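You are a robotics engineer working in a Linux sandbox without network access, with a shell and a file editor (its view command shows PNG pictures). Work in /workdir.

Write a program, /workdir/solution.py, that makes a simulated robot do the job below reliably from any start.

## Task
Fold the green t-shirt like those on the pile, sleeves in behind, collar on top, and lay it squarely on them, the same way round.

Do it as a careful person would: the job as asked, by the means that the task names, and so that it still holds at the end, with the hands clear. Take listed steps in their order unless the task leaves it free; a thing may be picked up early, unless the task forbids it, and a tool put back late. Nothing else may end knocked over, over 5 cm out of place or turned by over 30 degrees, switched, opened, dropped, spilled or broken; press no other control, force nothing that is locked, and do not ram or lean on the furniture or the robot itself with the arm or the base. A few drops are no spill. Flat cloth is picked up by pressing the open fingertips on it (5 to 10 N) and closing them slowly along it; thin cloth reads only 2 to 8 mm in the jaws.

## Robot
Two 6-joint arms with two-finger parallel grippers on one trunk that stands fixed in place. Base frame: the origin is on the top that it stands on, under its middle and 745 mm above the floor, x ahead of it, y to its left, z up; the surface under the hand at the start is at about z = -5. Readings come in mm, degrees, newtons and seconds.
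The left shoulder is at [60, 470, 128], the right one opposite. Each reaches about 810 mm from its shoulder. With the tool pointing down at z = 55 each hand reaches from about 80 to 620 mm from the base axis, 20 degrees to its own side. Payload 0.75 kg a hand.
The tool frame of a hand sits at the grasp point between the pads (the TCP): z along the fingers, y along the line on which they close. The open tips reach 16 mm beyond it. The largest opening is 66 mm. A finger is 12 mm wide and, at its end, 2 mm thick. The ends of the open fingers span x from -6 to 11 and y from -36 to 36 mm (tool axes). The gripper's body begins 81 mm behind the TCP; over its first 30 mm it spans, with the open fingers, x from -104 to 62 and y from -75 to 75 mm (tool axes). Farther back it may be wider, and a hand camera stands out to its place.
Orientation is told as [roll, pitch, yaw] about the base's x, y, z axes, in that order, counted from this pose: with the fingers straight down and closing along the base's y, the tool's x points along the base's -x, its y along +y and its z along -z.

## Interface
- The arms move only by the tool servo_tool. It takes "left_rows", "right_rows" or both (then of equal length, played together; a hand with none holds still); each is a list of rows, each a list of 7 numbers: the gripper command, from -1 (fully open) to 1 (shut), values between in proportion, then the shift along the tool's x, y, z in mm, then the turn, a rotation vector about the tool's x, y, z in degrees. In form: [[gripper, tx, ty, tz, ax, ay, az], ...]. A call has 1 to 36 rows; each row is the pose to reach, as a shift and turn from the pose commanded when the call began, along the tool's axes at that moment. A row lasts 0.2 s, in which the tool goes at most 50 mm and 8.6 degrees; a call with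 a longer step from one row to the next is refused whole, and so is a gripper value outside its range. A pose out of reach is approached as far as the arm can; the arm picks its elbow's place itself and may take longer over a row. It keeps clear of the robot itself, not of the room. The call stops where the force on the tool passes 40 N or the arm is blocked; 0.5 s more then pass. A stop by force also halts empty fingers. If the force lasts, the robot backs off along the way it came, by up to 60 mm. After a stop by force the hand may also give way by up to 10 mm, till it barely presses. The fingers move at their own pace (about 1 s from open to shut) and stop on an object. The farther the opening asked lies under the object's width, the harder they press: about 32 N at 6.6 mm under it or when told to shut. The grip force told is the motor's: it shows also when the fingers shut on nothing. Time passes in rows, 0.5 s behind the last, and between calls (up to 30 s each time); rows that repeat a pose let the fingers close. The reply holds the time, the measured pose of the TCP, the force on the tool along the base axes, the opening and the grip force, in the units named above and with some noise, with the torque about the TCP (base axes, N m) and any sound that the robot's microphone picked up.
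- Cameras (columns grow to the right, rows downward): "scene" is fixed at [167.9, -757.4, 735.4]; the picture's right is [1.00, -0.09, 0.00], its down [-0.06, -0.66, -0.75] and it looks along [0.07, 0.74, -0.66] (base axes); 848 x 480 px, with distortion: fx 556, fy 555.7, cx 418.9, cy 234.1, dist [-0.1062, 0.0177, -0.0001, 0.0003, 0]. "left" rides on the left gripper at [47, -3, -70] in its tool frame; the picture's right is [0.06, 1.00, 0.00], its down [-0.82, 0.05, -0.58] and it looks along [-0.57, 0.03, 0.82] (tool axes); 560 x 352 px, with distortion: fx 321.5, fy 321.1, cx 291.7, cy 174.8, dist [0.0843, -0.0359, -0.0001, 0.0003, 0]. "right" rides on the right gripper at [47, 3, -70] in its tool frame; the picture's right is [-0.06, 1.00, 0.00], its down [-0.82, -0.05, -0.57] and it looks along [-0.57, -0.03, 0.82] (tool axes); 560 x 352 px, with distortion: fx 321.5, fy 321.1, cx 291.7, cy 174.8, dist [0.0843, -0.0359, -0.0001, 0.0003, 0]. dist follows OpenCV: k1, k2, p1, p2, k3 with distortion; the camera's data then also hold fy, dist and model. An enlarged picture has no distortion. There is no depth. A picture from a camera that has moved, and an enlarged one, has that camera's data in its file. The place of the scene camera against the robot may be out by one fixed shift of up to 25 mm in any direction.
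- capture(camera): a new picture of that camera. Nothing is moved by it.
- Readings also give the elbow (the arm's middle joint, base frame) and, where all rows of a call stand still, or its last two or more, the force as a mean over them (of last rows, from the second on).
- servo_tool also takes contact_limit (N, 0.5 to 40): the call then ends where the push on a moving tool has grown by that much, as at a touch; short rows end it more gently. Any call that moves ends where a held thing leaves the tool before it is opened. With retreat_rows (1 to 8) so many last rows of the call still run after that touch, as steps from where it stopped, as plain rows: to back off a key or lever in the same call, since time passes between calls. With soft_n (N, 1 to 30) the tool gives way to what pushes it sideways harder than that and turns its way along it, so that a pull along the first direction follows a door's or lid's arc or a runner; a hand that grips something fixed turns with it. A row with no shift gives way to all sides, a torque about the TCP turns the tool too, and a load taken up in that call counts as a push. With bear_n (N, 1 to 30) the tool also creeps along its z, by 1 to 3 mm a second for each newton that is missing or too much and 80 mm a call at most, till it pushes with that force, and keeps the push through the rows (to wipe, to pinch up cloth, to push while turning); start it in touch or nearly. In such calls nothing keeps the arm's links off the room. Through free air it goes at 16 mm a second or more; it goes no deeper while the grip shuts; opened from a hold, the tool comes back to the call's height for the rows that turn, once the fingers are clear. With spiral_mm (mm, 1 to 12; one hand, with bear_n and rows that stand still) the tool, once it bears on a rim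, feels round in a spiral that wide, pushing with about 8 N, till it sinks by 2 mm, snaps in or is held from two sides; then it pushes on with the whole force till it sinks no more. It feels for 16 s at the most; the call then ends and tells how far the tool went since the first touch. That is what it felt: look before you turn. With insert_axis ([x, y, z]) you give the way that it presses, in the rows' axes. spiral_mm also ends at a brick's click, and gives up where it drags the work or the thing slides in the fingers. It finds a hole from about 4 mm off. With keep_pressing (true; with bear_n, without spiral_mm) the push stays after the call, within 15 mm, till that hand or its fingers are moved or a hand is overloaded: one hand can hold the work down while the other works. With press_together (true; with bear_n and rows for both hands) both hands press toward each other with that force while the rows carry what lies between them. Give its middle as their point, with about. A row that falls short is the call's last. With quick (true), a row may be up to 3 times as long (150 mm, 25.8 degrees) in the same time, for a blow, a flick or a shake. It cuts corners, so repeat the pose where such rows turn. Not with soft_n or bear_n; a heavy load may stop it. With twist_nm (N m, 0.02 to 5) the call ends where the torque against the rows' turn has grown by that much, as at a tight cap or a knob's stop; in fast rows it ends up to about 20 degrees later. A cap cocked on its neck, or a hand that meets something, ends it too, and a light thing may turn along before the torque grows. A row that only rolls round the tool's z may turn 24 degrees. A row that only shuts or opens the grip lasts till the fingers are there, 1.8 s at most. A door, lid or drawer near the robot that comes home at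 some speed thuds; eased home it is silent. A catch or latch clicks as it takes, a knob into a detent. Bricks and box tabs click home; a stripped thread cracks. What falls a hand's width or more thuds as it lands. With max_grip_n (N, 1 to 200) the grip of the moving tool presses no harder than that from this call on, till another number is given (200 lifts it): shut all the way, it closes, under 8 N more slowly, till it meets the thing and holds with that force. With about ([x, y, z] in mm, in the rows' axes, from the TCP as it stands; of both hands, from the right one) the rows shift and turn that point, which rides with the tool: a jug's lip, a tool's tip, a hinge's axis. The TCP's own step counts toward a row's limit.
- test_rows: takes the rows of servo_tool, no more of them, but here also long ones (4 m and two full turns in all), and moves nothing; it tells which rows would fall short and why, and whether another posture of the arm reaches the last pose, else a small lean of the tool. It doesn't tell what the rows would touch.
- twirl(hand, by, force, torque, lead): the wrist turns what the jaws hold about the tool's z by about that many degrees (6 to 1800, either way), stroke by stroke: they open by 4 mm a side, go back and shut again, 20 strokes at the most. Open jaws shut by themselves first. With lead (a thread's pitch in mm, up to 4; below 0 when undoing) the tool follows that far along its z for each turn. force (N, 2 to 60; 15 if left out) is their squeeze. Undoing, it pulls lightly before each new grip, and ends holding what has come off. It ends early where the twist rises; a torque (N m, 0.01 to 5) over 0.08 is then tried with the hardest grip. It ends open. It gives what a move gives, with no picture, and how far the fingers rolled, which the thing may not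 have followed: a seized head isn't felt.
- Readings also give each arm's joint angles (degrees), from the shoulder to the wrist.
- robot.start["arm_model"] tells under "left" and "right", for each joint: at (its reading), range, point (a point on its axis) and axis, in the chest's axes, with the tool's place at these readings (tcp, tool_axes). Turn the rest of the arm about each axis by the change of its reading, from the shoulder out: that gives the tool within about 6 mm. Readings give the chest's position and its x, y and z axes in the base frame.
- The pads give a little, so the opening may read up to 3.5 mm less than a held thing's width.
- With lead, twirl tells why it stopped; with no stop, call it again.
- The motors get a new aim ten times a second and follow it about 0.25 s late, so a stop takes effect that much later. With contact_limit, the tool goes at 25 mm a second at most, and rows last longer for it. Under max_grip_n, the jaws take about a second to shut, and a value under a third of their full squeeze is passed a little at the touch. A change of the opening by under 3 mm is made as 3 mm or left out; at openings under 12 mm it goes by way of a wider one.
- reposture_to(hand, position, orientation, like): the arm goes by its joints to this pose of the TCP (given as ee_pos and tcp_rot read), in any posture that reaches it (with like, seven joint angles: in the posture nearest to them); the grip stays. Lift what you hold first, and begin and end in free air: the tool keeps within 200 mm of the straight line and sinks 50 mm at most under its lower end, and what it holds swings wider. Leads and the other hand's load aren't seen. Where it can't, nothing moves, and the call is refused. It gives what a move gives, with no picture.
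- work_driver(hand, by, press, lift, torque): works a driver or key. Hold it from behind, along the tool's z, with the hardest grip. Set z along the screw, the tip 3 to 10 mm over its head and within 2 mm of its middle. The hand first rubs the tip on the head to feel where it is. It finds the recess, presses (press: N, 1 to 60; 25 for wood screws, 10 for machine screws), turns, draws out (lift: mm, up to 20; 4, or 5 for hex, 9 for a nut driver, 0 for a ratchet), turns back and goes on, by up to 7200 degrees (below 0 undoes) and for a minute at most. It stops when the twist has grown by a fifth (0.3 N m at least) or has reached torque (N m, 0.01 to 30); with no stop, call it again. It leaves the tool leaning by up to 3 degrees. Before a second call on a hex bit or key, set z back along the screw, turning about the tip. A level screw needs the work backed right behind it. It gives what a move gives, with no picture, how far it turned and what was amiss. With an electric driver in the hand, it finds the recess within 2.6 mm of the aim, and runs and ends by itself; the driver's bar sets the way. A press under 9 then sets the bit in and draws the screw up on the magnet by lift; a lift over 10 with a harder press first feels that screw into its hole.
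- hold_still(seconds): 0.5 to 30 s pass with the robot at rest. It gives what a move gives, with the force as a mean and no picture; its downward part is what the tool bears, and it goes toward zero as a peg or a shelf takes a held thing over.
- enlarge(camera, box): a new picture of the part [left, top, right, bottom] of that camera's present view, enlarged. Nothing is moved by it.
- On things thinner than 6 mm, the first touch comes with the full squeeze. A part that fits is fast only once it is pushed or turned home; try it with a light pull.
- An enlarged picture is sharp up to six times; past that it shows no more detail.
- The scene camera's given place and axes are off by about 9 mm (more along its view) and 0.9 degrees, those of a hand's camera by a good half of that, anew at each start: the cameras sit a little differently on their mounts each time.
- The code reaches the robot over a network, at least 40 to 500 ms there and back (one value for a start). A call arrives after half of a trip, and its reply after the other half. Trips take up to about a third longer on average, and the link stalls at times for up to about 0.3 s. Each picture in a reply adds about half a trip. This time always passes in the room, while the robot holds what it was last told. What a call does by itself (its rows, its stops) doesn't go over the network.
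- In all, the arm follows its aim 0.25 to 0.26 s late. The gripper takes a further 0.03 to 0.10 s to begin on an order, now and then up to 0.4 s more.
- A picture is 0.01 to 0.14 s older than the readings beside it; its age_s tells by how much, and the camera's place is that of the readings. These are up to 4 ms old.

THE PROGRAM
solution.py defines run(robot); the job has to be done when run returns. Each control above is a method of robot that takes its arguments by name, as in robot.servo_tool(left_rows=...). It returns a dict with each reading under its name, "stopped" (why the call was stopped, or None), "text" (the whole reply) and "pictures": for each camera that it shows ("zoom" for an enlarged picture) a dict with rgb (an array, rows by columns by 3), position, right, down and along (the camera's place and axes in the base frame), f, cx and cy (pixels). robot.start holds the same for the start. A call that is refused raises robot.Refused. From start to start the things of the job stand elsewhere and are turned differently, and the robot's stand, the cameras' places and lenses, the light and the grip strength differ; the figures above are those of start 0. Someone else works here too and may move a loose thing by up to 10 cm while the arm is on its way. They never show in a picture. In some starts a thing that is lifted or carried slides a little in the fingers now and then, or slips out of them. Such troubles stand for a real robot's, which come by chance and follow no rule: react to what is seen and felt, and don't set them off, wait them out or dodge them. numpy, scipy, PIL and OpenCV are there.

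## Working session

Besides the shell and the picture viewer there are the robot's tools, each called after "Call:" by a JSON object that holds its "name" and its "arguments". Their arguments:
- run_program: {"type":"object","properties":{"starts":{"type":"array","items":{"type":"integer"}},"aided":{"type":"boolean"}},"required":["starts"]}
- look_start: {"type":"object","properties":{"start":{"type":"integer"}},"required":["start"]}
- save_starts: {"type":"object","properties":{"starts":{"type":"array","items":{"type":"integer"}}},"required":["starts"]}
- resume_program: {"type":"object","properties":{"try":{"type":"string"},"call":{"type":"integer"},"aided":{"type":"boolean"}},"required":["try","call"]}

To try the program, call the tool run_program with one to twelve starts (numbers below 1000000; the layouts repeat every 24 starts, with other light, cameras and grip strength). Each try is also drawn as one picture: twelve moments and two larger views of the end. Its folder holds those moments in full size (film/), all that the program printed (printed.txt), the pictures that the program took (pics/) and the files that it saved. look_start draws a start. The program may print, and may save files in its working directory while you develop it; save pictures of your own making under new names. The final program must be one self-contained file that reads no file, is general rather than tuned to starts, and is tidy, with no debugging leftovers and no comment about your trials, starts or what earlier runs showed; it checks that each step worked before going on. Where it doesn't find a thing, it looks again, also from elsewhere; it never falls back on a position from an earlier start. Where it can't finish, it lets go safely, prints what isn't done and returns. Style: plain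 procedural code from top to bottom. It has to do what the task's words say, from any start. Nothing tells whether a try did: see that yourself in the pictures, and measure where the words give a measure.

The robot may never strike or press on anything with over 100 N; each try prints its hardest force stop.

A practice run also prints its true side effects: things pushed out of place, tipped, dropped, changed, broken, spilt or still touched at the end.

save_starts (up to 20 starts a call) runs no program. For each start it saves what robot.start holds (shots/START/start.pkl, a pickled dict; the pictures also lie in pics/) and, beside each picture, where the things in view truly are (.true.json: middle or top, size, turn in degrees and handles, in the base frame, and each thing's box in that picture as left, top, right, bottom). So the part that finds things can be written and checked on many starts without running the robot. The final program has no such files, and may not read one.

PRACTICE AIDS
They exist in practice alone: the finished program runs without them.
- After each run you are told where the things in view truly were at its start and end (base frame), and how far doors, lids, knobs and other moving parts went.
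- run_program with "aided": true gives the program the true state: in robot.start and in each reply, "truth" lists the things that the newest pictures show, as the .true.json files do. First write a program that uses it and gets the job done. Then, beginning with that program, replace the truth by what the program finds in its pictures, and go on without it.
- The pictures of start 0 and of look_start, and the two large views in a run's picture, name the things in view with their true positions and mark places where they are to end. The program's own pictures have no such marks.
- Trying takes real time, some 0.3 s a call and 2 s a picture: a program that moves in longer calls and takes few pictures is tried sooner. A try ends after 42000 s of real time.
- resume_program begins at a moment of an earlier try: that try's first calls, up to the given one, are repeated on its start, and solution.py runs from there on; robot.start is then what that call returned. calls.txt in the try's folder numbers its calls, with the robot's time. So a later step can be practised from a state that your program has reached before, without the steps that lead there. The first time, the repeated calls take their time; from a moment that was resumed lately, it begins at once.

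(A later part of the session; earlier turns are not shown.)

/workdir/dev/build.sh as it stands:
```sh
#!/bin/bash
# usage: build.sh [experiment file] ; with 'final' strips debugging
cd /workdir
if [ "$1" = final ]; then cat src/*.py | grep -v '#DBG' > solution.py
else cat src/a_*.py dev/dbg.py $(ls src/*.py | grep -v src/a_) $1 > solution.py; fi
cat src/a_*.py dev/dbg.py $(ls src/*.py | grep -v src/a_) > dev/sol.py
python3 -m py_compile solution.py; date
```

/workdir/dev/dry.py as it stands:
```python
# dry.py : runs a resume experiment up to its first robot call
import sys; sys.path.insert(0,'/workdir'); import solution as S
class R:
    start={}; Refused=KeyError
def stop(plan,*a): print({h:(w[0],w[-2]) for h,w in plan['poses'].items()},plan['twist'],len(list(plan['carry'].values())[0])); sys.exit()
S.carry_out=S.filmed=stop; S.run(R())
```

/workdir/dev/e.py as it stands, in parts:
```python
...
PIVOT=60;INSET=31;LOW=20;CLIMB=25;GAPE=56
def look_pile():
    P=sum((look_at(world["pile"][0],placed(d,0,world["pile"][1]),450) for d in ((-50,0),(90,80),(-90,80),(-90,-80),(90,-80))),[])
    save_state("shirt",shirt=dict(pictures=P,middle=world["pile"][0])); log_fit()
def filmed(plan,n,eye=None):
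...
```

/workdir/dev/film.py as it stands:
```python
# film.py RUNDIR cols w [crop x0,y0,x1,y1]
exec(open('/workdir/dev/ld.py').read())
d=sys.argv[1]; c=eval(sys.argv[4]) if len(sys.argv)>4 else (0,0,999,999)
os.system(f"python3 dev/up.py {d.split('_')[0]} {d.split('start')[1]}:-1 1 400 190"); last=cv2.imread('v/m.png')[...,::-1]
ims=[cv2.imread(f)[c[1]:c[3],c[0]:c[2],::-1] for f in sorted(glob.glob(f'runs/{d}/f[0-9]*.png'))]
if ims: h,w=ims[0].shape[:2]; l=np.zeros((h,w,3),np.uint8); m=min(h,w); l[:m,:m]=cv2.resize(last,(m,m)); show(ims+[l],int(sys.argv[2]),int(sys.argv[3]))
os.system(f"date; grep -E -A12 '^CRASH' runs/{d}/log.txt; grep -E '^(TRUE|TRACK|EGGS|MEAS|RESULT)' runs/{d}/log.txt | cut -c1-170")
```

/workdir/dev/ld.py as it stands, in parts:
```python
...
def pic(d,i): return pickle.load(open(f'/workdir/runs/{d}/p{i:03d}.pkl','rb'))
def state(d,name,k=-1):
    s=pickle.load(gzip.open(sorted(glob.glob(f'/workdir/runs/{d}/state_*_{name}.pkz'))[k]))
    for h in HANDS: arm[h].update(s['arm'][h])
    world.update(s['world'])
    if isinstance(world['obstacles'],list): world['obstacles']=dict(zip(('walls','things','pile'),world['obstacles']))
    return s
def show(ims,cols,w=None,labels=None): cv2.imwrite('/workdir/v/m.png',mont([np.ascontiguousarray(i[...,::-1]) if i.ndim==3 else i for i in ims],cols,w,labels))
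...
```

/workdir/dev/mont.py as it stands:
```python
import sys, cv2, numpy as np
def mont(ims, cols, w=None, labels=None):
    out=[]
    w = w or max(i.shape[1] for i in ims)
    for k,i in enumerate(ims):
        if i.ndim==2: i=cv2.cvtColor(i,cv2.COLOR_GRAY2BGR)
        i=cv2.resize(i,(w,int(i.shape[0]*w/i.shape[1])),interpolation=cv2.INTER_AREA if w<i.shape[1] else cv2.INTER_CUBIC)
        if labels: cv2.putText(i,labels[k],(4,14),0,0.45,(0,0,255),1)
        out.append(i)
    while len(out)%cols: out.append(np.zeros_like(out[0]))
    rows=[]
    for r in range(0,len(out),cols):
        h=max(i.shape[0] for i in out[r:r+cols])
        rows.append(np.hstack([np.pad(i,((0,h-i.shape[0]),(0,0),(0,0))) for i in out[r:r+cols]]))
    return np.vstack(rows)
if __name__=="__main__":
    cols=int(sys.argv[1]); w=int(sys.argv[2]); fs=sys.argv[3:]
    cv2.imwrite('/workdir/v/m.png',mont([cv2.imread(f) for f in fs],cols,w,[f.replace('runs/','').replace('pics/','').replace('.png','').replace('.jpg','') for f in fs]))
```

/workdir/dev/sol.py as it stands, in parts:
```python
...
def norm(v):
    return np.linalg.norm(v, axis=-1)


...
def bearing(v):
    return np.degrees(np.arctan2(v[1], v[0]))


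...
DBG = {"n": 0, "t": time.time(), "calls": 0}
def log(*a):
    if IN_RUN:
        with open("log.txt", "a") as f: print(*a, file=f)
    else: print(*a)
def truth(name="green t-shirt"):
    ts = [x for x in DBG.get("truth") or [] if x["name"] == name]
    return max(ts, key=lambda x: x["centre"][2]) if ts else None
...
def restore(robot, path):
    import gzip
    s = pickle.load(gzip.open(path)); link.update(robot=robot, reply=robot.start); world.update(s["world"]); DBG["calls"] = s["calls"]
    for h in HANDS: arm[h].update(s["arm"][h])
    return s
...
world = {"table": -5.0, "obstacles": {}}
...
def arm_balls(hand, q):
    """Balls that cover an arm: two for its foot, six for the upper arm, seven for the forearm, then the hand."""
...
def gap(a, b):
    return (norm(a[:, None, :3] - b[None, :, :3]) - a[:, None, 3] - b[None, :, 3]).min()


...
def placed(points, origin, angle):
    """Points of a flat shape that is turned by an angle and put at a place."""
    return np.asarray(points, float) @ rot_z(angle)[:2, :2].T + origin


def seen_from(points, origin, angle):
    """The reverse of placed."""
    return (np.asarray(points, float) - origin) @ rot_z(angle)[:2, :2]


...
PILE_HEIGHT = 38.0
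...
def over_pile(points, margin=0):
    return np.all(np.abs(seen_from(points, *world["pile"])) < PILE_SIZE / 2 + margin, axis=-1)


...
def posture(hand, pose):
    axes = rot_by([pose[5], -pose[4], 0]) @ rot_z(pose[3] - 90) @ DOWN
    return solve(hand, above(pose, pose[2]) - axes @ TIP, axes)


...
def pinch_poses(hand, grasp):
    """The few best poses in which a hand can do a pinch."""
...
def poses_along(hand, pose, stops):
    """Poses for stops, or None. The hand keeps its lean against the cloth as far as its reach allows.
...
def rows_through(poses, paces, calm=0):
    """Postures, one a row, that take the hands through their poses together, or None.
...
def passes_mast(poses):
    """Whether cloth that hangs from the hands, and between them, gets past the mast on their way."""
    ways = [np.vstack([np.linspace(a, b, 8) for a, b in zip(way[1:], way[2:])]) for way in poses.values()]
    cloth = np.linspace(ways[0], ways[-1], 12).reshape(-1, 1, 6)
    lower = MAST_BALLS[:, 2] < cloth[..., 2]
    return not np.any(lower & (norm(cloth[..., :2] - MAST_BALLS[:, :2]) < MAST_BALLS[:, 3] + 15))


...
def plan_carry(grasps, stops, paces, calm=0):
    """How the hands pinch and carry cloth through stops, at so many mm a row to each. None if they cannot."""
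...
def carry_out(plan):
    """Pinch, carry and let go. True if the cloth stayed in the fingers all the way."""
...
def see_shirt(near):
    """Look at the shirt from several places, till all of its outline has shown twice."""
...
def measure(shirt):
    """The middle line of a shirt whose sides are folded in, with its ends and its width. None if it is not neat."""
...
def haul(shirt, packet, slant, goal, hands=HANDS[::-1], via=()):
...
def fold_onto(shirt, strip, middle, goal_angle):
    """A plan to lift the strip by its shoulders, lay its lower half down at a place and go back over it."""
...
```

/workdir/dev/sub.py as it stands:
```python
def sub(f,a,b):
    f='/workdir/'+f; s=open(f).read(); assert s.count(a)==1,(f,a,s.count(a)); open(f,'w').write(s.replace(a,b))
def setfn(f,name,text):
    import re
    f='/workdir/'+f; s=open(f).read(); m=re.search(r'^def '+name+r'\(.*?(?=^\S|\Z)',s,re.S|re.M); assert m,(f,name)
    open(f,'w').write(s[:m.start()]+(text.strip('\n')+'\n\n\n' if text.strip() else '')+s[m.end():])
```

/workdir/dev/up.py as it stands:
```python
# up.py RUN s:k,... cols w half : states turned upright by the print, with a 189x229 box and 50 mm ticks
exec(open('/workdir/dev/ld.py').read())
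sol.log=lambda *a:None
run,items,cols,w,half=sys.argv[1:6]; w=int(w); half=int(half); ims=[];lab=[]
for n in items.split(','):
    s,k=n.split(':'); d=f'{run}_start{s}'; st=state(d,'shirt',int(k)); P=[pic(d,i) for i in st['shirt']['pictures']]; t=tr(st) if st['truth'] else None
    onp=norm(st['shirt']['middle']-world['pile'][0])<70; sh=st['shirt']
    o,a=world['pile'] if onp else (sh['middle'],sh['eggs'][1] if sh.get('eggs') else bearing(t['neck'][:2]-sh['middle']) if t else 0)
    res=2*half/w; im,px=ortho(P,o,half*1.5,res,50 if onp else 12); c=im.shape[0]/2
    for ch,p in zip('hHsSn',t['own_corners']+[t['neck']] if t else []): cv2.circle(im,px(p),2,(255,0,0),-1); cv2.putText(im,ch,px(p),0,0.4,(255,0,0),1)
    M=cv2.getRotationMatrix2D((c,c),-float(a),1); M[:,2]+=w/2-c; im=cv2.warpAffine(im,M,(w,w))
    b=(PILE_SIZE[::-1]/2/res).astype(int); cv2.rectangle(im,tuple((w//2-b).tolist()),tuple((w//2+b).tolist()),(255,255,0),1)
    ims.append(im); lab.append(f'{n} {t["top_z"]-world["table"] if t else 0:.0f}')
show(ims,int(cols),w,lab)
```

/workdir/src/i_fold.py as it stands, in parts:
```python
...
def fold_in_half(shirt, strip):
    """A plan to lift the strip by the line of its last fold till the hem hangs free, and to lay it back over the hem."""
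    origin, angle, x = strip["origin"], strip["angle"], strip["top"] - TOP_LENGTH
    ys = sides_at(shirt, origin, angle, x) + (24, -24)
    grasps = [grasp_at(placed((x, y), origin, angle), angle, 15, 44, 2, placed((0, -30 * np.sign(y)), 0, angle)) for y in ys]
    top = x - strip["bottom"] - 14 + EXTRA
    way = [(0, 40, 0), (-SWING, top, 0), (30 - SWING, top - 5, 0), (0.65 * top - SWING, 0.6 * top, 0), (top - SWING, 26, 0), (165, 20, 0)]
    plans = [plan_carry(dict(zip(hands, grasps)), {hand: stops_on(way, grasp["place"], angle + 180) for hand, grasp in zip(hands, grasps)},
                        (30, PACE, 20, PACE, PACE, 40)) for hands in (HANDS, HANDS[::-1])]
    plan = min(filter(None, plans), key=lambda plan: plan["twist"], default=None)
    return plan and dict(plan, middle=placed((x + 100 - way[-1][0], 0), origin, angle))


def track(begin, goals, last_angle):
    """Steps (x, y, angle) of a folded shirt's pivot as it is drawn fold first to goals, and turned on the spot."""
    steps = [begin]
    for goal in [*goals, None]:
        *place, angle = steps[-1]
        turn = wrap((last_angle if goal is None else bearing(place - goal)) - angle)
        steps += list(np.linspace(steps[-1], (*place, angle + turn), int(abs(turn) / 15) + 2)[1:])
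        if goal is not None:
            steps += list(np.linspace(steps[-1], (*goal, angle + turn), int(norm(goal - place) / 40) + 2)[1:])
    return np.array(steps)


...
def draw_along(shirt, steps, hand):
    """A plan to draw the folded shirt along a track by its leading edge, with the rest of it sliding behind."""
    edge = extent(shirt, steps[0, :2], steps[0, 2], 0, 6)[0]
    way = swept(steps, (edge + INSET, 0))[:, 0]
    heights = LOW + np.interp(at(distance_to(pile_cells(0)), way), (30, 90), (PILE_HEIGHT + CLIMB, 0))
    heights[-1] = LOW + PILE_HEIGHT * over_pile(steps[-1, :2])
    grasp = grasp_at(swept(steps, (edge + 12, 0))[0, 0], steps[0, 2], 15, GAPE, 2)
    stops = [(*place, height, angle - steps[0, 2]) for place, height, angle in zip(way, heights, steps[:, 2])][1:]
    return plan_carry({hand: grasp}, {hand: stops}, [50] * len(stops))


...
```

```bash
cd /workdir && cat > dev/why.py <<'EOF'
# exec after ld.py: makes plan_carry report why it fails
import collections
WHY=collections.Counter(); _pc=sol.plan_carry
def why_pc(grasps,stops,paces,calm=0):
    p=_pc(grasps,stops,paces,calm)
    if p: WHY['ok tw%d'%(p['twist']//20*20)]+=1; return p
    ways={}
    for h,g in grasps.items():
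        P=pinch_poses(h,g)
        if not P: WHY[h+' nopinch']+=1; return
        n=[max(k for k in range(len(stops[h])+1) if poses_along(h,q,stops[h][:k])) for q in P]
        if max(n)<len(stops[h]): WHY[f'{h} stop{max(n)}']+=1; return
        ways[h]=poses_along(h,P[np.argmax(n)],stops[h])
    WHY['mast' if not passes_mast(ways) else 'rows' if not all(rows_through({h:w},paces,calm) for h,w in ways.items()) else 'arms' if not rows_through(ways,paces,calm) else 'away/down']+=1
    sol.DBG['ways']=ways
sol.plan_carry=why_pc
EOF
python3 - <<'EOF'
exec(open('/workdir/dev/ld.py').read()); exec(open('/workdir/dev/why.py').read())
sol.BELOW=42
s=state('018_start2','shirt',4); sh=s['shirt']; print(fold_onto(sh,measure(sh),*world['pile']),WHY)
W=sol.DBG.get('ways')
if W:
  for a,b in zip(W['left'],W['right']): print(a,b,gap(arm_balls('left',posture('left',a)),arm_balls('right',posture('right',b))))
EOF
```

```text
MEASURE -272 161 offset [1.  7.1] [173. 168. 169. 170. 168. 166. 165. 164. 164. 163. 160. 159.]
None Counter({'left nopinch': 2})
```

```bash
cd /workdir && cat dev/e10.py - > dev/e.py <<'EOF'
BELOW=42
@guarded
def run(robot):
    s=restore(robot,"/workdir/runs/018_start2/state_166_shirt.pkz"); shirt=s["shirt"]; p=measure(shirt)
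    world["pile"]=(np.array([92.,-241]),-5.5)
    plan=haul(shirt,p,0,(placed((-60-190,0),p["origin"],p["angle"]),p["angle"])); log("RESULT",carry_out(plan))
    shirt=see_shirt(plan["middle"]); p=measure(shirt)
    filmed(fold_onto(shirt,p,*world["pile"]),6); look_pile()
EOF
dev/build.sh dev/e.py; python3 dev/dry.py; python3 - <<'EOF'
exec(open('/workdir/dev/ld.py').read()); exec(open('/workdir/dev/why.py').read())
sol.BELOW=42
s=state('018_start2','shirt',4); sh=s['shirt']; d=placed((-190,0),0,sh['eggs'][1]); sh['mask']=np.roll(sh['mask'],(d/2).astype(int),(0,1)); sh['eggs']=(sh['eggs'][0]+d,sh['eggs'][1])
p=fold_onto(sh,measure(sh),*world['pile']); print(WHY)
W=p['poses'] if p else sol.DBG.get('ways')
if W:
  for a,b in zip(W['left'],W['right']): print(a,b,gap(arm_balls('left',posture('left',a)),arm_balls('right',posture('right',b))).round())
EOF
```

```text
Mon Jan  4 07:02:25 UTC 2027
MEASURE -272 161 offset [1.  7.1] [173. 168. 169. 170. 168. 166. 165. 164. 164. 163. 160. 159.]
TRACK 0 [349.   10.2 -71.2] [287.9 190.2 -71.2] [-71. -71. -71. -71. -71. -71. -71. -71.]
{'left': (array([267.4, 250.5,   5.6, -71.2,  -9.5,  -3.2]), array([212.4, 412.5,  20. , -71.2,  -9.5,  -3.2]))} 0.0 7
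MEASURE -272 161 offset [2.6 8.8] [174. 169. 169. 170. 168. 166. 165. 164. 164. 163. 160. 159.]
Counter({'ok tw40': 1, 'left stop2': 1})
[388.2  98.    9.9 -71.2 -37.9 -12.9] [282.7  62.    9.8 108.8  28.4   9.7] 50.0
[388.2  98.   60.  -71.2 -37.9 -12.9] [282.7  62.   60.  108.8  28.4   9.7] 50.0
[351.2  43.8 364.9 -58.  -18.  -46.7] [256.7 -15.4 364.9 122.   25.4  15.9] 71.0
[270.1 -69.9 466.1 -31.5  -1.8 -69.3] [ 211.8 -164.9  466.1  148.5   15.7   25.6] 102.0
[ 182.8 -193.5  456.1   -5.    13.4  -76.1] [ 173.  -304.5  456.1  175.     2.6   29.9] 106.0
[ 182.8 -193.5  449.1   -5.    13.4  -76.1] [ 173.  -304.5  449.1  175.     2.6   29.9] 106.0
[ -26.5 -175.1  239.    -5.    -3.5  -39.8] [ -36.3 -286.1  239.   175.     2.6   29.9] 50.0
[  69.1 -183.5  150.    -5.    -3.5  -39.8] [  59.4 -294.5  150.   175.     2.6   29.9] 50.0
[ 133.9 -189.2   88.    -5.    -3.5  -39.8] [ 124.1 -300.2   88.   175.     2.6   29.9] 50.0
[ 168.7 -192.2   62.    -5.    -3.5  -39.8] [ 159.  -303.3   62.   175.     2.6   29.9] 50.0
[ 168.7 -192.2  132.    -5.    -3.5  -39.8] [ 159.  -303.3  132.   175.     2.6   29.9] 50.0
```

```bash
cd /workdir && sed -i 's/placed((-60-190,0),p\["origin"\],p\["angle"\]),p\["angle"\])/placed((-60-180,45),p["origin"],p["angle"]),p["angle"]-11)/' dev/e.py && dev/build.sh dev/e.py; python3 dev/dry.py
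```

```text
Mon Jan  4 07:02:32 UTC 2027
MEASURE -272 161 offset [1.  7.1] [173. 168. 169. 170. 168. 166. 165. 164. 164. 163. 160. 159.]
TRACK 0 [349.   10.2 -71.2] [322.5 192.6 -82.2] [-71. -82. -82. -82. -82. -82. -82. -82.]
{'left': (array([267.4, 250.5,   4.2, -71.2,   0. ,   0. ]), array([290.8, 425.2,  20. , -82.2,   0. ,   0. ]))} 0.0 8
```

Call:
{"name": "resume_program", "arguments": {"try": "018_start2", "call": 166, "aided": true}}

```text
start 2: the program ran to its end; ended at 410 s after 50 calls; force stops 0; side effects: none; picture: runs/023_start2/film.png
truly, at the start (base frame, mm): green t-shirt middle [164.0, 107.0, 13.0], its own corners (two of the hem, then the upper outer ends) [[112.0, 87.0, -6.0], [169.0, 112.0, -7.0], [193.0, 43.0, -8.0], [129.0, 225.0, -7.0]], the middle of its top edge [213.0, 139.0, -7.0], 22% lying open; washing basket middle [459.0, -429.0, 56.0], turned -92.0 degrees; folded green t-shirt middle [94.0, -242.0, 22.0], turned -96.0 degrees
truly, at the end (base frame, mm): green t-shirt middle [101.0, -229.0, 45.0], its own corners (two of the hem, then the upper outer ends) [[132.0, -178.0, 36.0], [139.0, -275.0, 34.0], [1.0, -325.0, 61.0], [77.0, -93.0, -8.0]], the middle of its top edge [171.0, -252.0, 58.0], 30% lying open; folded green t-shirt middle [94.0, -242.0, 22.0], turned -96.0 degrees; folded green t-shirt middle [92.0, -251.0, 1.0], turned -98.0 degrees
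```

```bash
cd /workdir && python3 dev/film.py 023_start2 4 390 150,0,750,480
```

```text
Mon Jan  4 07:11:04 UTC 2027
MEASURE -272 161 offset [1.  7.1] [173. 168. 169. 170. 168. 166. 165. 164. 164. 163. 160. 159.]
TRACK 0 [349.   10.2 -71.2] [322.5 192.6 -82.2] [-71. -82. -82. -82. -82. -82. -82. -82.]
RESULT True
MEASURE -266 165 offset [0.6 7.7] [170. 171. 169. 168. 166. 165. 163. 162. 161. 161. 158. 157.]
TRUE [([94.0, -242.0, 22.0], -96.0, 0), ([92.0, -251.0, 1.0], -98.0, 0)]
TRUE []
TRUE []
TRUE [([94.0, -242.0, 22.0], -96.0, 0), ([92.0, -251.0, 1.0], -98.0, 0)]
TRUE [([94.0, -242.0, 22.0], -96.0, 0), ([92.0, -251.0, 1.0], -98.0, 0)]
TRUE [([94.0, -242.0, 22.0], -96.0, 0), ([92.0, -251.0, 1.0], -98.0, 0)]
TRUE [([94.0, -242.0, 22.0], -96.0, 0), ([92.0, -251.0, 1.0], -98.0, 0)]
TRUE corners [[129.0, 60.0], [-50.0, 164.0], [-84.0, -92.0], [66.0, -90.0]] neck [78. -2.] top 49.0 pile [94.0, -242.0, 22.0] -96.0
```

View /workdir/v/m.png

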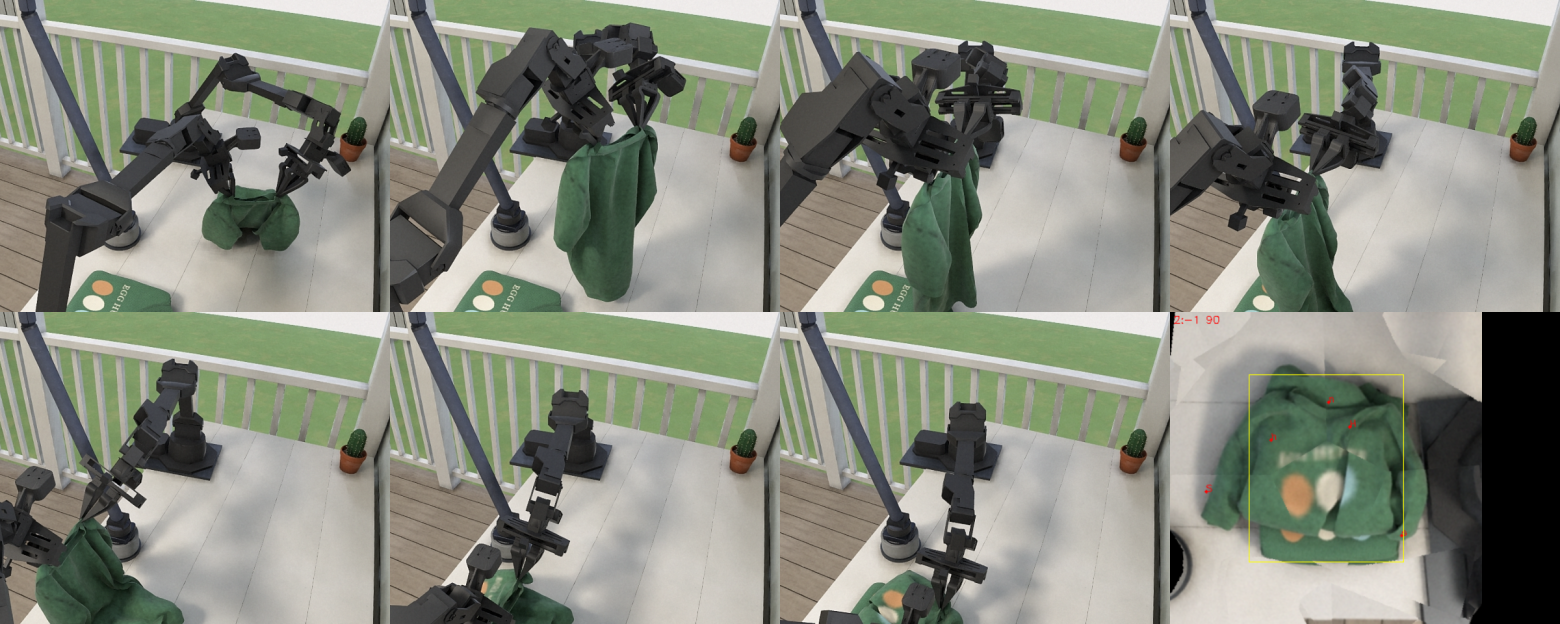

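```bash
cd /workdir; python3 - <<'EOF'
exec(open('dev/sub.py').read())
setfn('src/i_fold.py','fold_onto','')
sub('src/i_fold.py','''    top = x - strip["bottom"] - 14 + EXTRA
    way = [(0, 40, 0), (-SWING, top, 0), (30 - SWING, top - 5, 0), (0.65 * top - SWING, 0.6 * top, 0), (top - SWING, 26, 0), (165, 20, 0)]
''','''    way = WAY
''')
sub('src/i_fold.py','(30, PACE, 20, PACE, PACE, 40)','PACES')
EOF
cat >> dev/e10.py <<'EOF'
def log_shape(shirt):
    p=measure(shirt); t=truth(); o,a=(p["origin"],p["angle"]) if p else shirt["eggs"]
    log("TRUE shape",*[seen_from(np.array(t[k])[...,:2],o,a).round().astype(int).tolist() for k in ("corners","own_corners","neck")],round(t["top_z"]-world["table"]))
EOF
cat dev/e10.py - > dev/e.py <<'EOF'
TOP_LENGTH=228
WAY=[(0,40,0),(-130,140,0),(-60,140,0),(10,110,0),(90,30,0),(165,20,0)]; PACES=(30,55,55,55,55,40)
@guarded
def run(robot):
    s=restore(robot,"/workdir/runs/018_start2/state_166_shirt.pkz"); shirt=s["shirt"]; p=measure(shirt)
    plan=fold_in_half(shirt,p); log("RESULT",carry_out(plan)); log_shape(see_shirt(plan["middle"]))
EOF
dev/build.sh dev/e.py; python3 dev/dry.py
```

```text
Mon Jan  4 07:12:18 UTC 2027
MEASURE -272 161 offset [1.  7.1] [173. 168. 169. 170. 168. 166. 165. 164. 164. 163. 160. 159.]
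{'right': (array([271. ,  54.9,   9.8, 108.8,  28.4,   9.6]), array([218. , 211.1,  20. , 108.8,  22. ,  28.6])), 'left': (array([384.3,  93.4,   8.5, -71.2, -28.4,  -9.6]), array([331.2, 249.6,  20. , -71.2, -28.4,  -9.6]))} 29.999999999999996 14
```

Call:
{"name": "resume_program", "arguments": {"try": "018_start2", "call": 166, "aided": true}}

```text
start 2: the program ran to its end; ended at 361 s after 14 calls; force stops 0; side effects: none; picture: runs/024_start2/film.png
truly, at the start (base frame, mm): green t-shirt middle [164.0, 107.0, 13.0], its own corners (two of the hem, then the upper outer ends) [[112.0, 87.0, -6.0], [169.0, 112.0, -7.0], [193.0, 43.0, -8.0], [129.0, 225.0, -7.0]], the middle of its top edge [213.0, 139.0, -7.0], 22% lying open; washing basket middle [459.0, -429.0, 56.0], turned -92.0 degrees; folded green t-shirt middle [94.0, -242.0, 22.0], turned -96.0 degrees
truly, at the end (base frame, mm): green t-shirt middle [313.0, 152.0, 6.0], its own corners (two of the hem, then the upper outer ends) [[353.0, 169.0, -7.0], [287.0, 152.0, -8.0], [387.0, 129.0, 8.0], [287.0, 108.0, 0.0]], the middle of its top edge [355.0, 37.0, -7.0], 27% lying open; folded green t-shirt middle [94.0, -242.0, 22.0], turned -96.0 degrees; folded green t-shirt middle [92.0, -251.0, 1.0], turned -98.0 degrees
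```

```bash
cd /workdir && sed -i 's/^WAY=.*/WAY=[(0,40,0),(-140,168,0),(-90,165,0),(-20,105,0),(60,28,0),(165,20,0)]; PACES=(30,70,55,70,70,40)/' dev/e.py; dev/build.sh dev/e.py
```

```text
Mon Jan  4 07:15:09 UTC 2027
```

Call:
{"name": "resume_program", "arguments": {"try": "018_start2", "call": 166, "aided": true}}

```text
start 2: the program ran to its end; ended at 359 s after 14 calls; force stops 0; side effects: none; picture: runs/025_start2/film.png
truly, at the start (base frame, mm): green t-shirt middle [164.0, 107.0, 13.0], its own corners (two of the hem, then the upper outer ends) [[112.0, 87.0, -6.0], [169.0, 112.0, -7.0], [193.0, 43.0, -8.0], [129.0, 225.0, -7.0]], the middle of its top edge [213.0, 139.0, -7.0], 22% lying open; washing basket middle [459.0, -429.0, 56.0], turned -92.0 degrees; folded green t-shirt middle [94.0, -242.0, 22.0], turned -96.0 degrees
truly, at the end (base frame, mm): green t-shirt middle [316.0, 151.0, 6.0], its own corners (two of the hem, then the upper outer ends) [[377.0, 165.0, -7.0], [293.0, 155.0, -8.0], [386.0, 122.0, 10.0], [296.0, 106.0, -8.0]], the middle of its top edge [356.0, 37.0, -7.0], 29% lying open; folded green t-shirt middle [94.0, -242.0, 22.0], turned -96.0 degrees; folded green t-shirt middle [92.0, -251.0, 1.0], turned -98.0 degrees
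```

```bash
cd /workdir && cat > dev/ends.py <<'EOF'
# ends.py w RUNDIR... : last state of each run, upright
exec(open('/workdir/dev/ld.py').read())
ims=[]
for d in sys.argv[2:]:
    os.system(f"grep -E -A12 '^CRASH' runs/{d}/log.txt; grep -E '^(TRUE [sc]|MEAS)' runs/{d}/log.txt | tail -2 | cut -c1-190; python3 dev/up.py {d.split('_')[0]} {d.split('start')[1]}:-1 1 {sys.argv[1]} 170"); ims.append(cv2.imread('v/m.png')[...,::-1])
show(ims,min(len(ims),4),int(sys.argv[1])); os.system('date')
EOF
python3 dev/ends.py 340 024_start2 025_start2
```

```text
MEASURE -72 162 offset [3.4 0.2] [165. 166. 167. 169. 176. 183. 185. 182. 172. 166. 166. 165.]
TRUE shape [[145, 87], [-69, 80], [-64, -80], [143, -84]] [[24, 49], [18, -19], [73, 67], [59, -34]] [149, 6] 37
MEASURE -72 162 offset [6.3 9.9] [168. 171. 175. 180. 183. 189. 199. 197. 192. 177. 178. 178.]
TRUE shape [[150, 85], [-56, 85], [-66, -83], [145, -89]] [[39, 66], [18, -17], [82, 59], [65, -31]] [151, 1] 37
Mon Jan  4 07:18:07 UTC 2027
```

View /workdir/v/m.png

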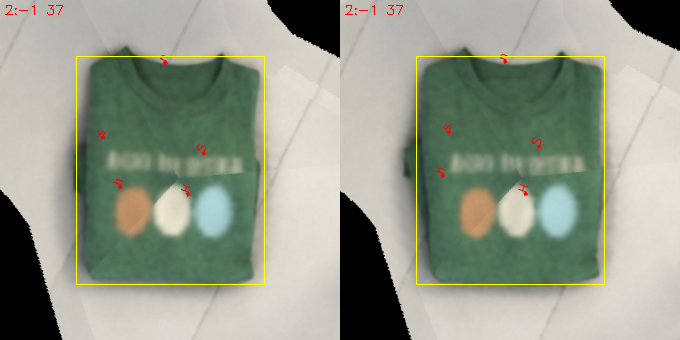

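```bash
cd /workdir && sed -i 's/^WAY=.*/WAY=[(0,40,0),(-150,190,0),(-80,150,0),(-20,85,0),(50,28,0),(120,20,0)]; PACES=(30,80,85,90,95,40)/' dev/e.py; dev/build.sh dev/e.py; cp dev/e.py dev/e_half.py
```

```text
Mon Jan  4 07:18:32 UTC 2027
```

Call:
{"name": "resume_program", "arguments": {"try": "018_start2", "call": 166, "aided": true}}

```text
start 2: the program ran to its end; ended at 369 s after 17 calls; force stops 0; side effects: none; picture: runs/026_start2/film.png
truly, at the start (base frame, mm): green t-shirt middle [164.0, 107.0, 13.0], its own corners (two of the hem, then the upper outer ends) [[112.0, 87.0, -6.0], [169.0, 112.0, -7.0], [193.0, 43.0, -8.0], [129.0, 225.0, -7.0]], the middle of its top edge [213.0, 139.0, -7.0], 22% lying open; washing basket middle [459.0, -429.0, 56.0], turned -92.0 degrees; folded green t-shirt middle [94.0, -242.0, 22.0], turned -96.0 degrees
truly, at the end (base frame, mm): green t-shirt middle [371.0, -10.0, 7.0], its own corners (two of the hem, then the upper outer ends) [[403.0, 14.0, -7.0], [335.0, -24.0, -8.0], [441.0, -45.0, -1.0], [355.0, -48.0, -8.0]], the middle of its top edge [407.0, -133.0, -7.0], 29% lying open; folded green t-shirt middle [94.0, -242.0, 22.0], turned -96.0 degrees; folded green t-shirt middle [92.0, -251.0, 1.0], turned -98.0 degrees; washing basket middle [459.0, -429.0, 56.0], turned -92.0 degrees
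```

```bash
cd /workdir && python3 - <<'EOF'
exec(open('dev/sub.py').read())
sub('src/i_fold.py','int(norm(goal - place) / 40)','int(norm(goal - place) / 75)')
sub('src/i_fold.py','''(30, 90), (PILE_HEIGHT + CLIMB, 0))
    heights[-1] = LOW + PILE_HEIGHT * over_pile(steps[-1, :2])
''','''(50, 130), (PILE_HEIGHT + CLIMB, 0))
''')
sub('src/i_fold.py','''steps[:, 2])][1:]
    return plan_carry({hand: grasp}, {hand: stops}, [50] * len(stops))''','''steps[:, 2])]
    stops.append((*way[-1], LOW + PILE_HEIGHT * over_pile(steps[-1, :2]), stops[-1][3]))
    return plan_carry({hand: grasp}, {hand: stops}, [40] + [95] * (len(stops) - 2) + [20])''')
EOF
cat dev/e10.py - > dev/e.py <<'EOF'
CLIMB=25; INSET=22
@guarded
def run(robot):
    s=restore(robot,"/workdir/runs/021_start2/state_193_shirt.pkz"); shirt=s["shirt"]; p=measure(shirt)
    world["pile"]=(np.array([92.,-241]),-5.5)
    slant=bearing(seen_from(placed((35,0),p["origin"],p["angle"]),*world["pile"]))
    carry_out(haul(shirt,p,slant,world["pile"])); look_pile()
EOF
dev/build.sh dev/e.py; python3 dev/dry.py
```

```text
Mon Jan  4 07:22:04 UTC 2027
MEASURE -84 171 offset [ 3.1 11.1] [166. 174. 178. 184. 188. 190. 194. 196. 200. 197. 198. 199.]
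TRACK 57.7935205954218 [323.7  54.3  53.4] [ 128.7 -193.5   52.3] [53. 52. 52. 52. 52. 52. 52. 52.]
{'right': (array([229.1, -73.3,   5.2,  53.4,  -0. ,   0. ]), array([  37.7, -311.3,   58. ,   52.3,    0. ,    0. ]))} 0.0 11
```

Call:
{"name": "resume_program", "arguments": {"try": "021_start2", "call": 193, "aided": true}}

```text
start 2: the program ran to its end; ended at 423 s after 17 calls; force stops 0; side effects: none; picture: runs/027_start2/film.png
truly, at the start (base frame, mm): green t-shirt middle [164.0, 107.0, 13.0], its own corners (two of the hem, then the upper outer ends) [[112.0, 87.0, -6.0], [169.0, 112.0, -7.0], [193.0, 43.0, -8.0], [129.0, 225.0, -7.0]], the middle of its top edge [213.0, 139.0, -7.0], 22% lying open; washing basket middle [459.0, -429.0, 56.0], turned -92.0 degrees; folded green t-shirt middle [94.0, -242.0, 22.0], turned -96.0 degrees
truly, at the end (base frame, mm): green t-shirt middle [92.0, -234.0, 40.0], its own corners (two of the hem, then the upper outer ends) [[169.0, -159.0, 14.0], [123.0, -300.0, 39.0], [159.0, -203.0, 49.0], [178.0, -210.0, 40.0]], the middle of its top edge [200.0, -276.0, 15.0], 31% lying open; folded green t-shirt middle [77.0, -269.0, 22.0], turned -93.0 degrees
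```

```bash
cd /workdir && python3 dev/ends.py 340 026_start2 027_start2; python3 - <<'EOF'
exec(open('/workdir/dev/ld.py').read())
a=cv2.imread('v/m.png')[...,::-1]
show([a[:,:340],a[:,340:]]+[pic('027_start2',i)['rgb'][6:346,120:460] for i in (2,4)],4,380)
EOF
```

```text
MEASURE -73 162 offset [-2.1 10. ] [179. 182. 183. 184. 186. 194. 191. 191. 183. 182. 180. 178.]
TRUE shape [[152, 90], [-62, 95], [-75, -77], [145, -85]] [[12, 46], [28, -31], [80, 64], [56, -19]] [153, 5] 43
MEASURE -84 171 offset [ 3.1 11.1] [166. 174. 178. 184. 188. 190. 194. 196. 200. 197. 198. 199.]
TRUE corners [[140.0, 116.0], [-77.0, 129.0], [-98.0, -38.0], [110.0, -88.0]] neck [123.  -1.] top 40.0 pile [77.0, -269.0, 22.0] -93.0
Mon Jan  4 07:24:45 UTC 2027
```

View /workdir/v/m.png

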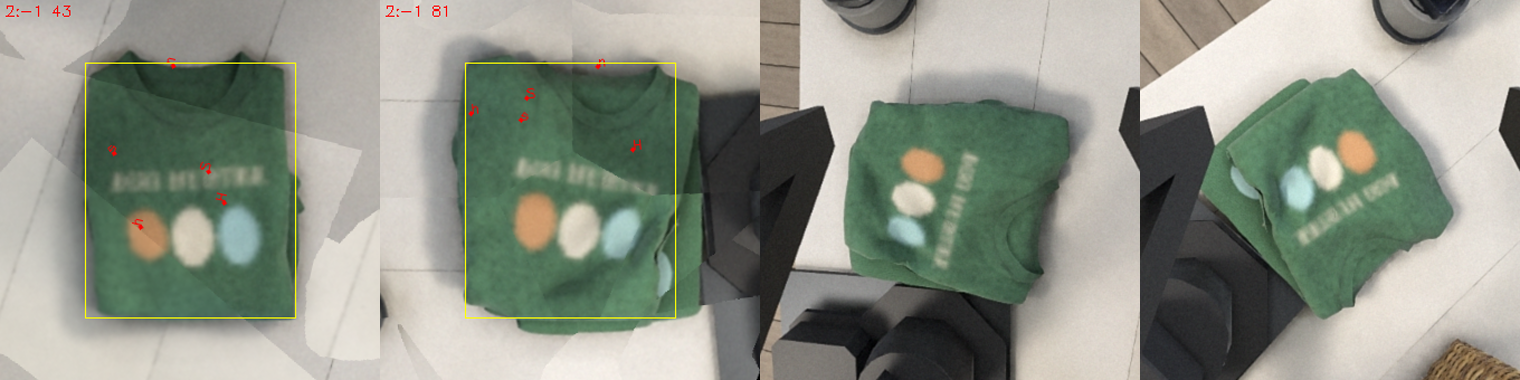

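```bash
cd /workdir && grep -E "pinch|play|let_go|>>|RESULT" runs/026_start2/log.txt | cut -c1-220 | head -12; python3 - <<'EOF'
exec(open('dev/sub.py').read())
sub('src/i_fold.py','''    stops = [(*place, height,''','''    short = (heights - LOW - PILE_HEIGHT * over_pile(steps[:, :2], 60)).clip(0) ** 2 / 170
    stops = [(*place, height,''')
sub('src/i_fold.py','zip(way, heights, steps[:, 2])]','zip(way + short[:, None] * (steps[:, :2] - way) / -(edge + INSET), heights, steps[:, 2])]')
sub('src/i_fold.py','[40] + [95] * (len(stops) - 2) + [20]','[45] * len(stops)')
EOF
sed -i 's/^CLIMB=25; INSET=22/CLIMB=70; INSET=22/' dev/e.py; dev/build.sh dev/e.py; python3 dev/dry.py
```

```text
  #169 pinch t=341.5 l [261.4  51.6   9.2] err [1.5 2.7 1.2] F [-2.2, 2.9, 6.7] w 43.7 g 0.0 real 7
  #169 pinch t=341.5 r [378.7  91.5  11.4] err [-1.5  3.7  5.6] F [2.5, 8.0, 8.2] w 44.0 g 0.0 real 7
  #170 pinch t=347.3 l [261.4  51.6   6.4] err [2.7 0.7 4.5] F [-0.5, 1.9, 8.7] w 8.0 g 7.3 real 103
  #170 pinch t=347.3 r [378.7  91.5  11.5] err [-2.   4.2  5.1] F [-0.8, -1.6, 5.8] w 4.5 g 32.6 real 103
  #171 play t=349.5 l [290.8 -24.9 152.8] err [0. 0. 0.] F [0.6, -2.3, 1.6] w 7.0 g 4.0 real 30
  #171 play t=349.5 r [409.3  -6.6 168. ] err [0. 0. 0.] F [-4.6, -8.8, -1.8] w 4.5 g 33.2 real 30
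   >> ['right hand out of reach, approached as far as the arm can: row 7 (row 7: the arm would meet the other arm; short by 32.0 mm and 0.0 degrees)']
  #172 play t=350.8 l [290.8 -24.9 152.8] err [-4.3  0.5 -2.6] F [3.5, -10.5, 0.5] w 65.6 g 0.1 real 12
  #172 play t=350.8 r [409.3  -6.6 168. ] err [2.3 4.2 8.3] F [-2.6, -4.5, -3.2] w 65.9 g 0.0 real 12
RESULT False
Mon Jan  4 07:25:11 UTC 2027
MEASURE -84 171 offset [ 3.1 11.1] [166. 174. 178. 184. 188. 190. 194. 196. 200. 197. 198. 199.]
TRACK 57.7935205954218 [323.7  54.3  53.4] [ 128.7 -193.5   52.3] [53. 52. 52. 52. 52. 52. 52. 52.]
{'right': (array([229.1, -73.3,   5.2,  53.4,  -0. ,   0. ]), array([  37.7, -311.3,   58. ,   52.3,    0. ,    0. ]))} 0.0 17
```

Call:
{"name": "resume_program", "arguments": {"try": "021_start2", "call": 193, "aided": true}}

```text
start 2: the program ran to its end; ended at 425 s after 17 calls; force stops 0; side effects: none; picture: runs/028_start2/film.png
truly, at the start (base frame, mm): green t-shirt middle [164.0, 107.0, 13.0], its own corners (two of the hem, then the upper outer ends) [[112.0, 87.0, -6.0], [169.0, 112.0, -7.0], [193.0, 43.0, -8.0], [129.0, 225.0, -7.0]], the middle of its top edge [213.0, 139.0, -7.0], 22% lying open; washing basket middle [459.0, -429.0, 56.0], turned -92.0 degrees; folded green t-shirt middle [94.0, -242.0, 22.0], turned -96.0 degrees
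truly, at the end (base frame, mm): green t-shirt middle [98.0, -229.0, 46.0], its own corners (two of the hem, then the upper outer ends) [[176.0, -132.0, 22.0], [116.0, -297.0, 42.0], [160.0, -205.0, 43.0], [209.0, -180.0, 20.0]], the middle of its top edge [203.0, -280.0, 34.0], 31% lying open; folded green t-shirt middle [94.0, -242.0, 22.0], turned -96.0 degrees; folded green t-shirt middle [92.0, -251.0, 1.0], turned -98.0 degrees
```

```bash
cd /workdir && cp dev/e.py dev/e_side.py; cat dev/e10.py - > dev/e.py <<'EOF'
CLIMB=80; INSET=28; PIVOT=75
@guarded
def run(robot):
    s=restore(robot,"/workdir/runs/019_start2/state_193_shirt.pkz"); shirt=s["shirt"]; p=measure(shirt)
    world["pile"]=(np.array([92.,-241]),-5.5)
    carry_out(haul(shirt,p,0,world["pile"],via=[placed((PIVOT+15,0),*world["pile"])])); look_pile()
EOF
dev/build.sh dev/e.py; python3 dev/dry.py
```

```text
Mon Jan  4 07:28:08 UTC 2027
MEASURE -88 168 offset [3.5 4.3] [164. 176. 180. 185. 188. 192. 194. 198. 197. 200. 202. 205.]
TRACK 0 [314.8  64.5  75.3] [ 166.7 -248.2   -5.5] [75. 67. 67. 67. 67. 67. 67. 53. 38. 24.  9. -6. -6. -6.]
{'right': (array([ 268.6, -111.8,    5.2,  255.3,    0. ,   -0. ]), array([   1.2, -232.3,   58. ,  174.5,    0. ,    0. ]))} 20.000000000000004 30
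```

Call:
{"name": "resume_program", "arguments": {"try": "019_start2", "call": 193, "aided": true}}

```text
start 2: the program ran to its end; ended at 437 s after 17 calls; force stops 0; side effects: farm tee is still touched; picture: runs/029_start2/film.png
truly, at the start (base frame, mm): green t-shirt middle [164.0, 107.0, 13.0], its own corners (two of the hem, then the upper outer ends) [[112.0, 87.0, -6.0], [169.0, 112.0, -7.0], [193.0, 43.0, -8.0], [129.0, 225.0, -7.0]], the middle of its top edge [213.0, 139.0, -7.0], 22% lying open; washing basket middle [459.0, -429.0, 56.0], turned -92.0 degrees; folded green t-shirt middle [94.0, -242.0, 22.0], turned -96.0 degrees
truly, at the end (base frame, mm): green t-shirt middle [83.0, -267.0, 44.0], its own corners (two of the hem, then the upper outer ends) [[183.0, -244.0, 42.0], [108.0, -324.0, 41.0], [155.0, -264.0, 46.0], [167.0, -320.0, 35.0]], the middle of its top edge [182.0, -340.0, 25.0], 28% lying open; folded green t-shirt middle [94.0, -242.0, 22.0], turned -96.0 degrees
```

```bash
cd /workdir && cat >> dev/ends.py <<'EOF'
more=[pic(d,state(d,'shirt')['shirt']['pictures'][1])['rgb'][6:346,110:450] for d in sys.argv[2:]]
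show([cv2.resize(i,(340,340)) for p in zip(ims,more) for i in p],4,380)
EOF
python3 dev/ends.py 340 028_start2 029_start2
```

```text
MEASURE -84 171 offset [ 3.1 11.1] [166. 174. 178. 184. 188. 190. 194. 196. 200. 197. 198. 199.]
TRUE corners [[110.0, 130.0], [-87.0, 97.0], [-93.0, -74.0], [78.0, -107.0]] neck [112. -26.] top 44.0 pile [94.0, -242.0, 22.0] -96.0
MEASURE -88 168 offset [3.5 4.3] [164. 176. 180. 185. 188. 192. 194. 198. 197. 200. 202. 205.]
TRUE corners [[138.0, 28.0], [-65.0, 73.0], [-143.0, -51.0], [50.0, -143.0]] neck [ 98. -88.] top 36.0 pile [94.0, -242.0, 22.0] -96.0
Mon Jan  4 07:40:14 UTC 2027
```

View /workdir/v/m.png

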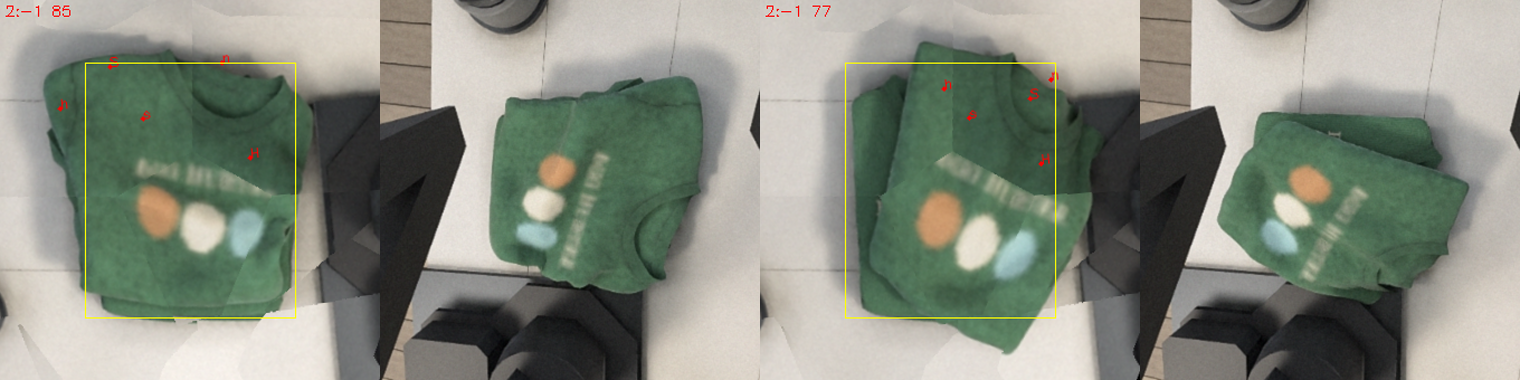

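```bash
cd /workdir; sed -i 's|short = (heights - LOW - PILE_HEIGHT \* over_pile(steps\[:, :2\], 60)).clip(0) \*\* 2 / 170|short = SHORT * (heights - LOW) / (PILE_HEIGHT + CLIMB)|' src/i_fold.py; sed -i 's/^CLIMB=80; INSET=28; PIVOT=75/CLIMB=80; INSET=28; PIVOT=55; SHORT=70/; s/PIVOT+15,0/PIVOT+25,0/' dev/e.py; dev/build.sh dev/e.py; python3 dev/dry.py
```

```text
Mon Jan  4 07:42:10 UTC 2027
MEASURE -88 168 offset [3.5 4.3] [164. 176. 180. 185. 188. 192. 194. 198. 197. 200. 202. 205.]
TRACK 0 [309.7  45.1  75.3] [ 146.7 -246.3   -5.5] [75. 65. 65. 65. 65. 65. 65. 51. 37. 23.  9. -5. -5. -6.]
{'right': (array([ 268.6, -111.8,    5.2,  255.3,    0. ,   -0. ]), array([   1.2, -232.3,   58. ,  174.5,    0. ,    0. ]))} 0.0 29
```

Call:
{"name": "resume_program", "arguments": {"try": "019_start2", "call": 193, "aided": true}}

```text
start 2: the program ran to its end; ended at 434 s after 17 calls; force stops 0; side effects: none; picture: runs/030_start2/film.png
truly, at the start (base frame, mm): green t-shirt middle [164.0, 107.0, 13.0], its own corners (two of the hem, then the upper outer ends) [[112.0, 87.0, -6.0], [169.0, 112.0, -7.0], [193.0, 43.0, -8.0], [129.0, 225.0, -7.0]], the middle of its top edge [213.0, 139.0, -7.0], 22% lying open; washing basket middle [459.0, -429.0, 56.0], turned -92.0 degrees; folded green t-shirt middle [94.0, -242.0, 22.0], turned -96.0 degrees
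truly, at the end (base frame, mm): green t-shirt middle [92.0, -242.0, 47.0], its own corners (two of the hem, then the upper outer ends) [[176.0, -180.0, 37.0], [130.0, -286.0, 41.0], [156.0, -205.0, 55.0], [193.0, -250.0, 39.0]], the middle of its top edge [216.0, -264.0, 38.0], 30% lying open; folded green t-shirt middle [94.0, -242.0, 22.0], turned -96.0 degrees
```

```bash
cd /workdir && sed -i 's/^CLIMB=80; INSET=28; PIVOT=55; SHORT=70/CLIMB=55; INSET=28; PIVOT=55; SHORT=45/; s/PIVOT+25,0/PIVOT+60,0/' dev/e.py; dev/build.sh dev/e.py; python3 dev/dry.py
```

```text
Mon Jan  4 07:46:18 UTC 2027
MEASURE -88 168 offset [3.5 4.3] [164. 176. 180. 185. 188. 192. 194. 198. 197. 200. 202. 205.]
TRACK 0 [309.7  45.1  75.3] [ 146.7 -246.3   -5.5] [75. 71. 71. 71. 71. 71. 71. 58. 45. 33. 20.  7. -6. -6. -6.]
{'right': (array([ 268.6, -111.8,    5.2,  255.3,    0. ,   -0. ]), array([   1.2, -232.3,   58. ,  174.5,    0. ,    0. ]))} 0.0 30
```

Call:
{"name": "resume_program", "arguments": {"try": "019_start2", "call": 193, "aided": true}}

```text
start 2: the program ran to its end; ended at 438 s after 17 calls; force stops 0; side effects: none; picture: runs/031_start2/film.png
truly, at the start (base frame, mm): green t-shirt middle [164.0, 107.0, 13.0], its own corners (two of the hem, then the upper outer ends) [[112.0, 87.0, -6.0], [169.0, 112.0, -7.0], [193.0, 43.0, -8.0], [129.0, 225.0, -7.0]], the middle of its top edge [213.0, 139.0, -7.0], 22% lying open; washing basket middle [459.0, -429.0, 56.0], turned -92.0 degrees; folded green t-shirt middle [94.0, -242.0, 22.0], turned -96.0 degrees
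truly, at the end (base frame, mm): green t-shirt middle [89.0, -260.0, 43.0], its own corners (two of the hem, then the upper outer ends) [[184.0, -231.0, 42.0], [114.0, -326.0, 42.0], [163.0, -242.0, 52.0], [172.0, -305.0, 35.0]], the middle of its top edge [201.0, -314.0, 30.0], 30% lying open; folded green t-shirt middle [94.0, -242.0, 22.0], turned -96.0 degrees
```

```bash
cd /workdir && python3 dev/ends.py 340 030_start2 031_start2
```

```text
MEASURE -88 168 offset [3.5 4.3] [164. 176. 180. 185. 188. 192. 194. 198. 197. 200. 202. 205.]
TRUE corners [[107.0, -100.0], [109.0, 111.0], [-79.0, 65.0], [-121.0, -71.0]] neck [124.  -9.] top 38.0 pile [94.0, -242.0, 22.0] -96.0
MEASURE -88 168 offset [3.5 4.3] [164. 176. 180. 185. 188. 192. 194. 198. 197. 200. 202. 205.]
TRUE corners [[134.0, 58.0], [-70.0, 75.0], [-138.0, -58.0], [109.0, -106.0]] neck [114. -60.] top 37.0 pile [94.0, -242.0, 22.0] -96.0
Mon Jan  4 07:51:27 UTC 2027
```

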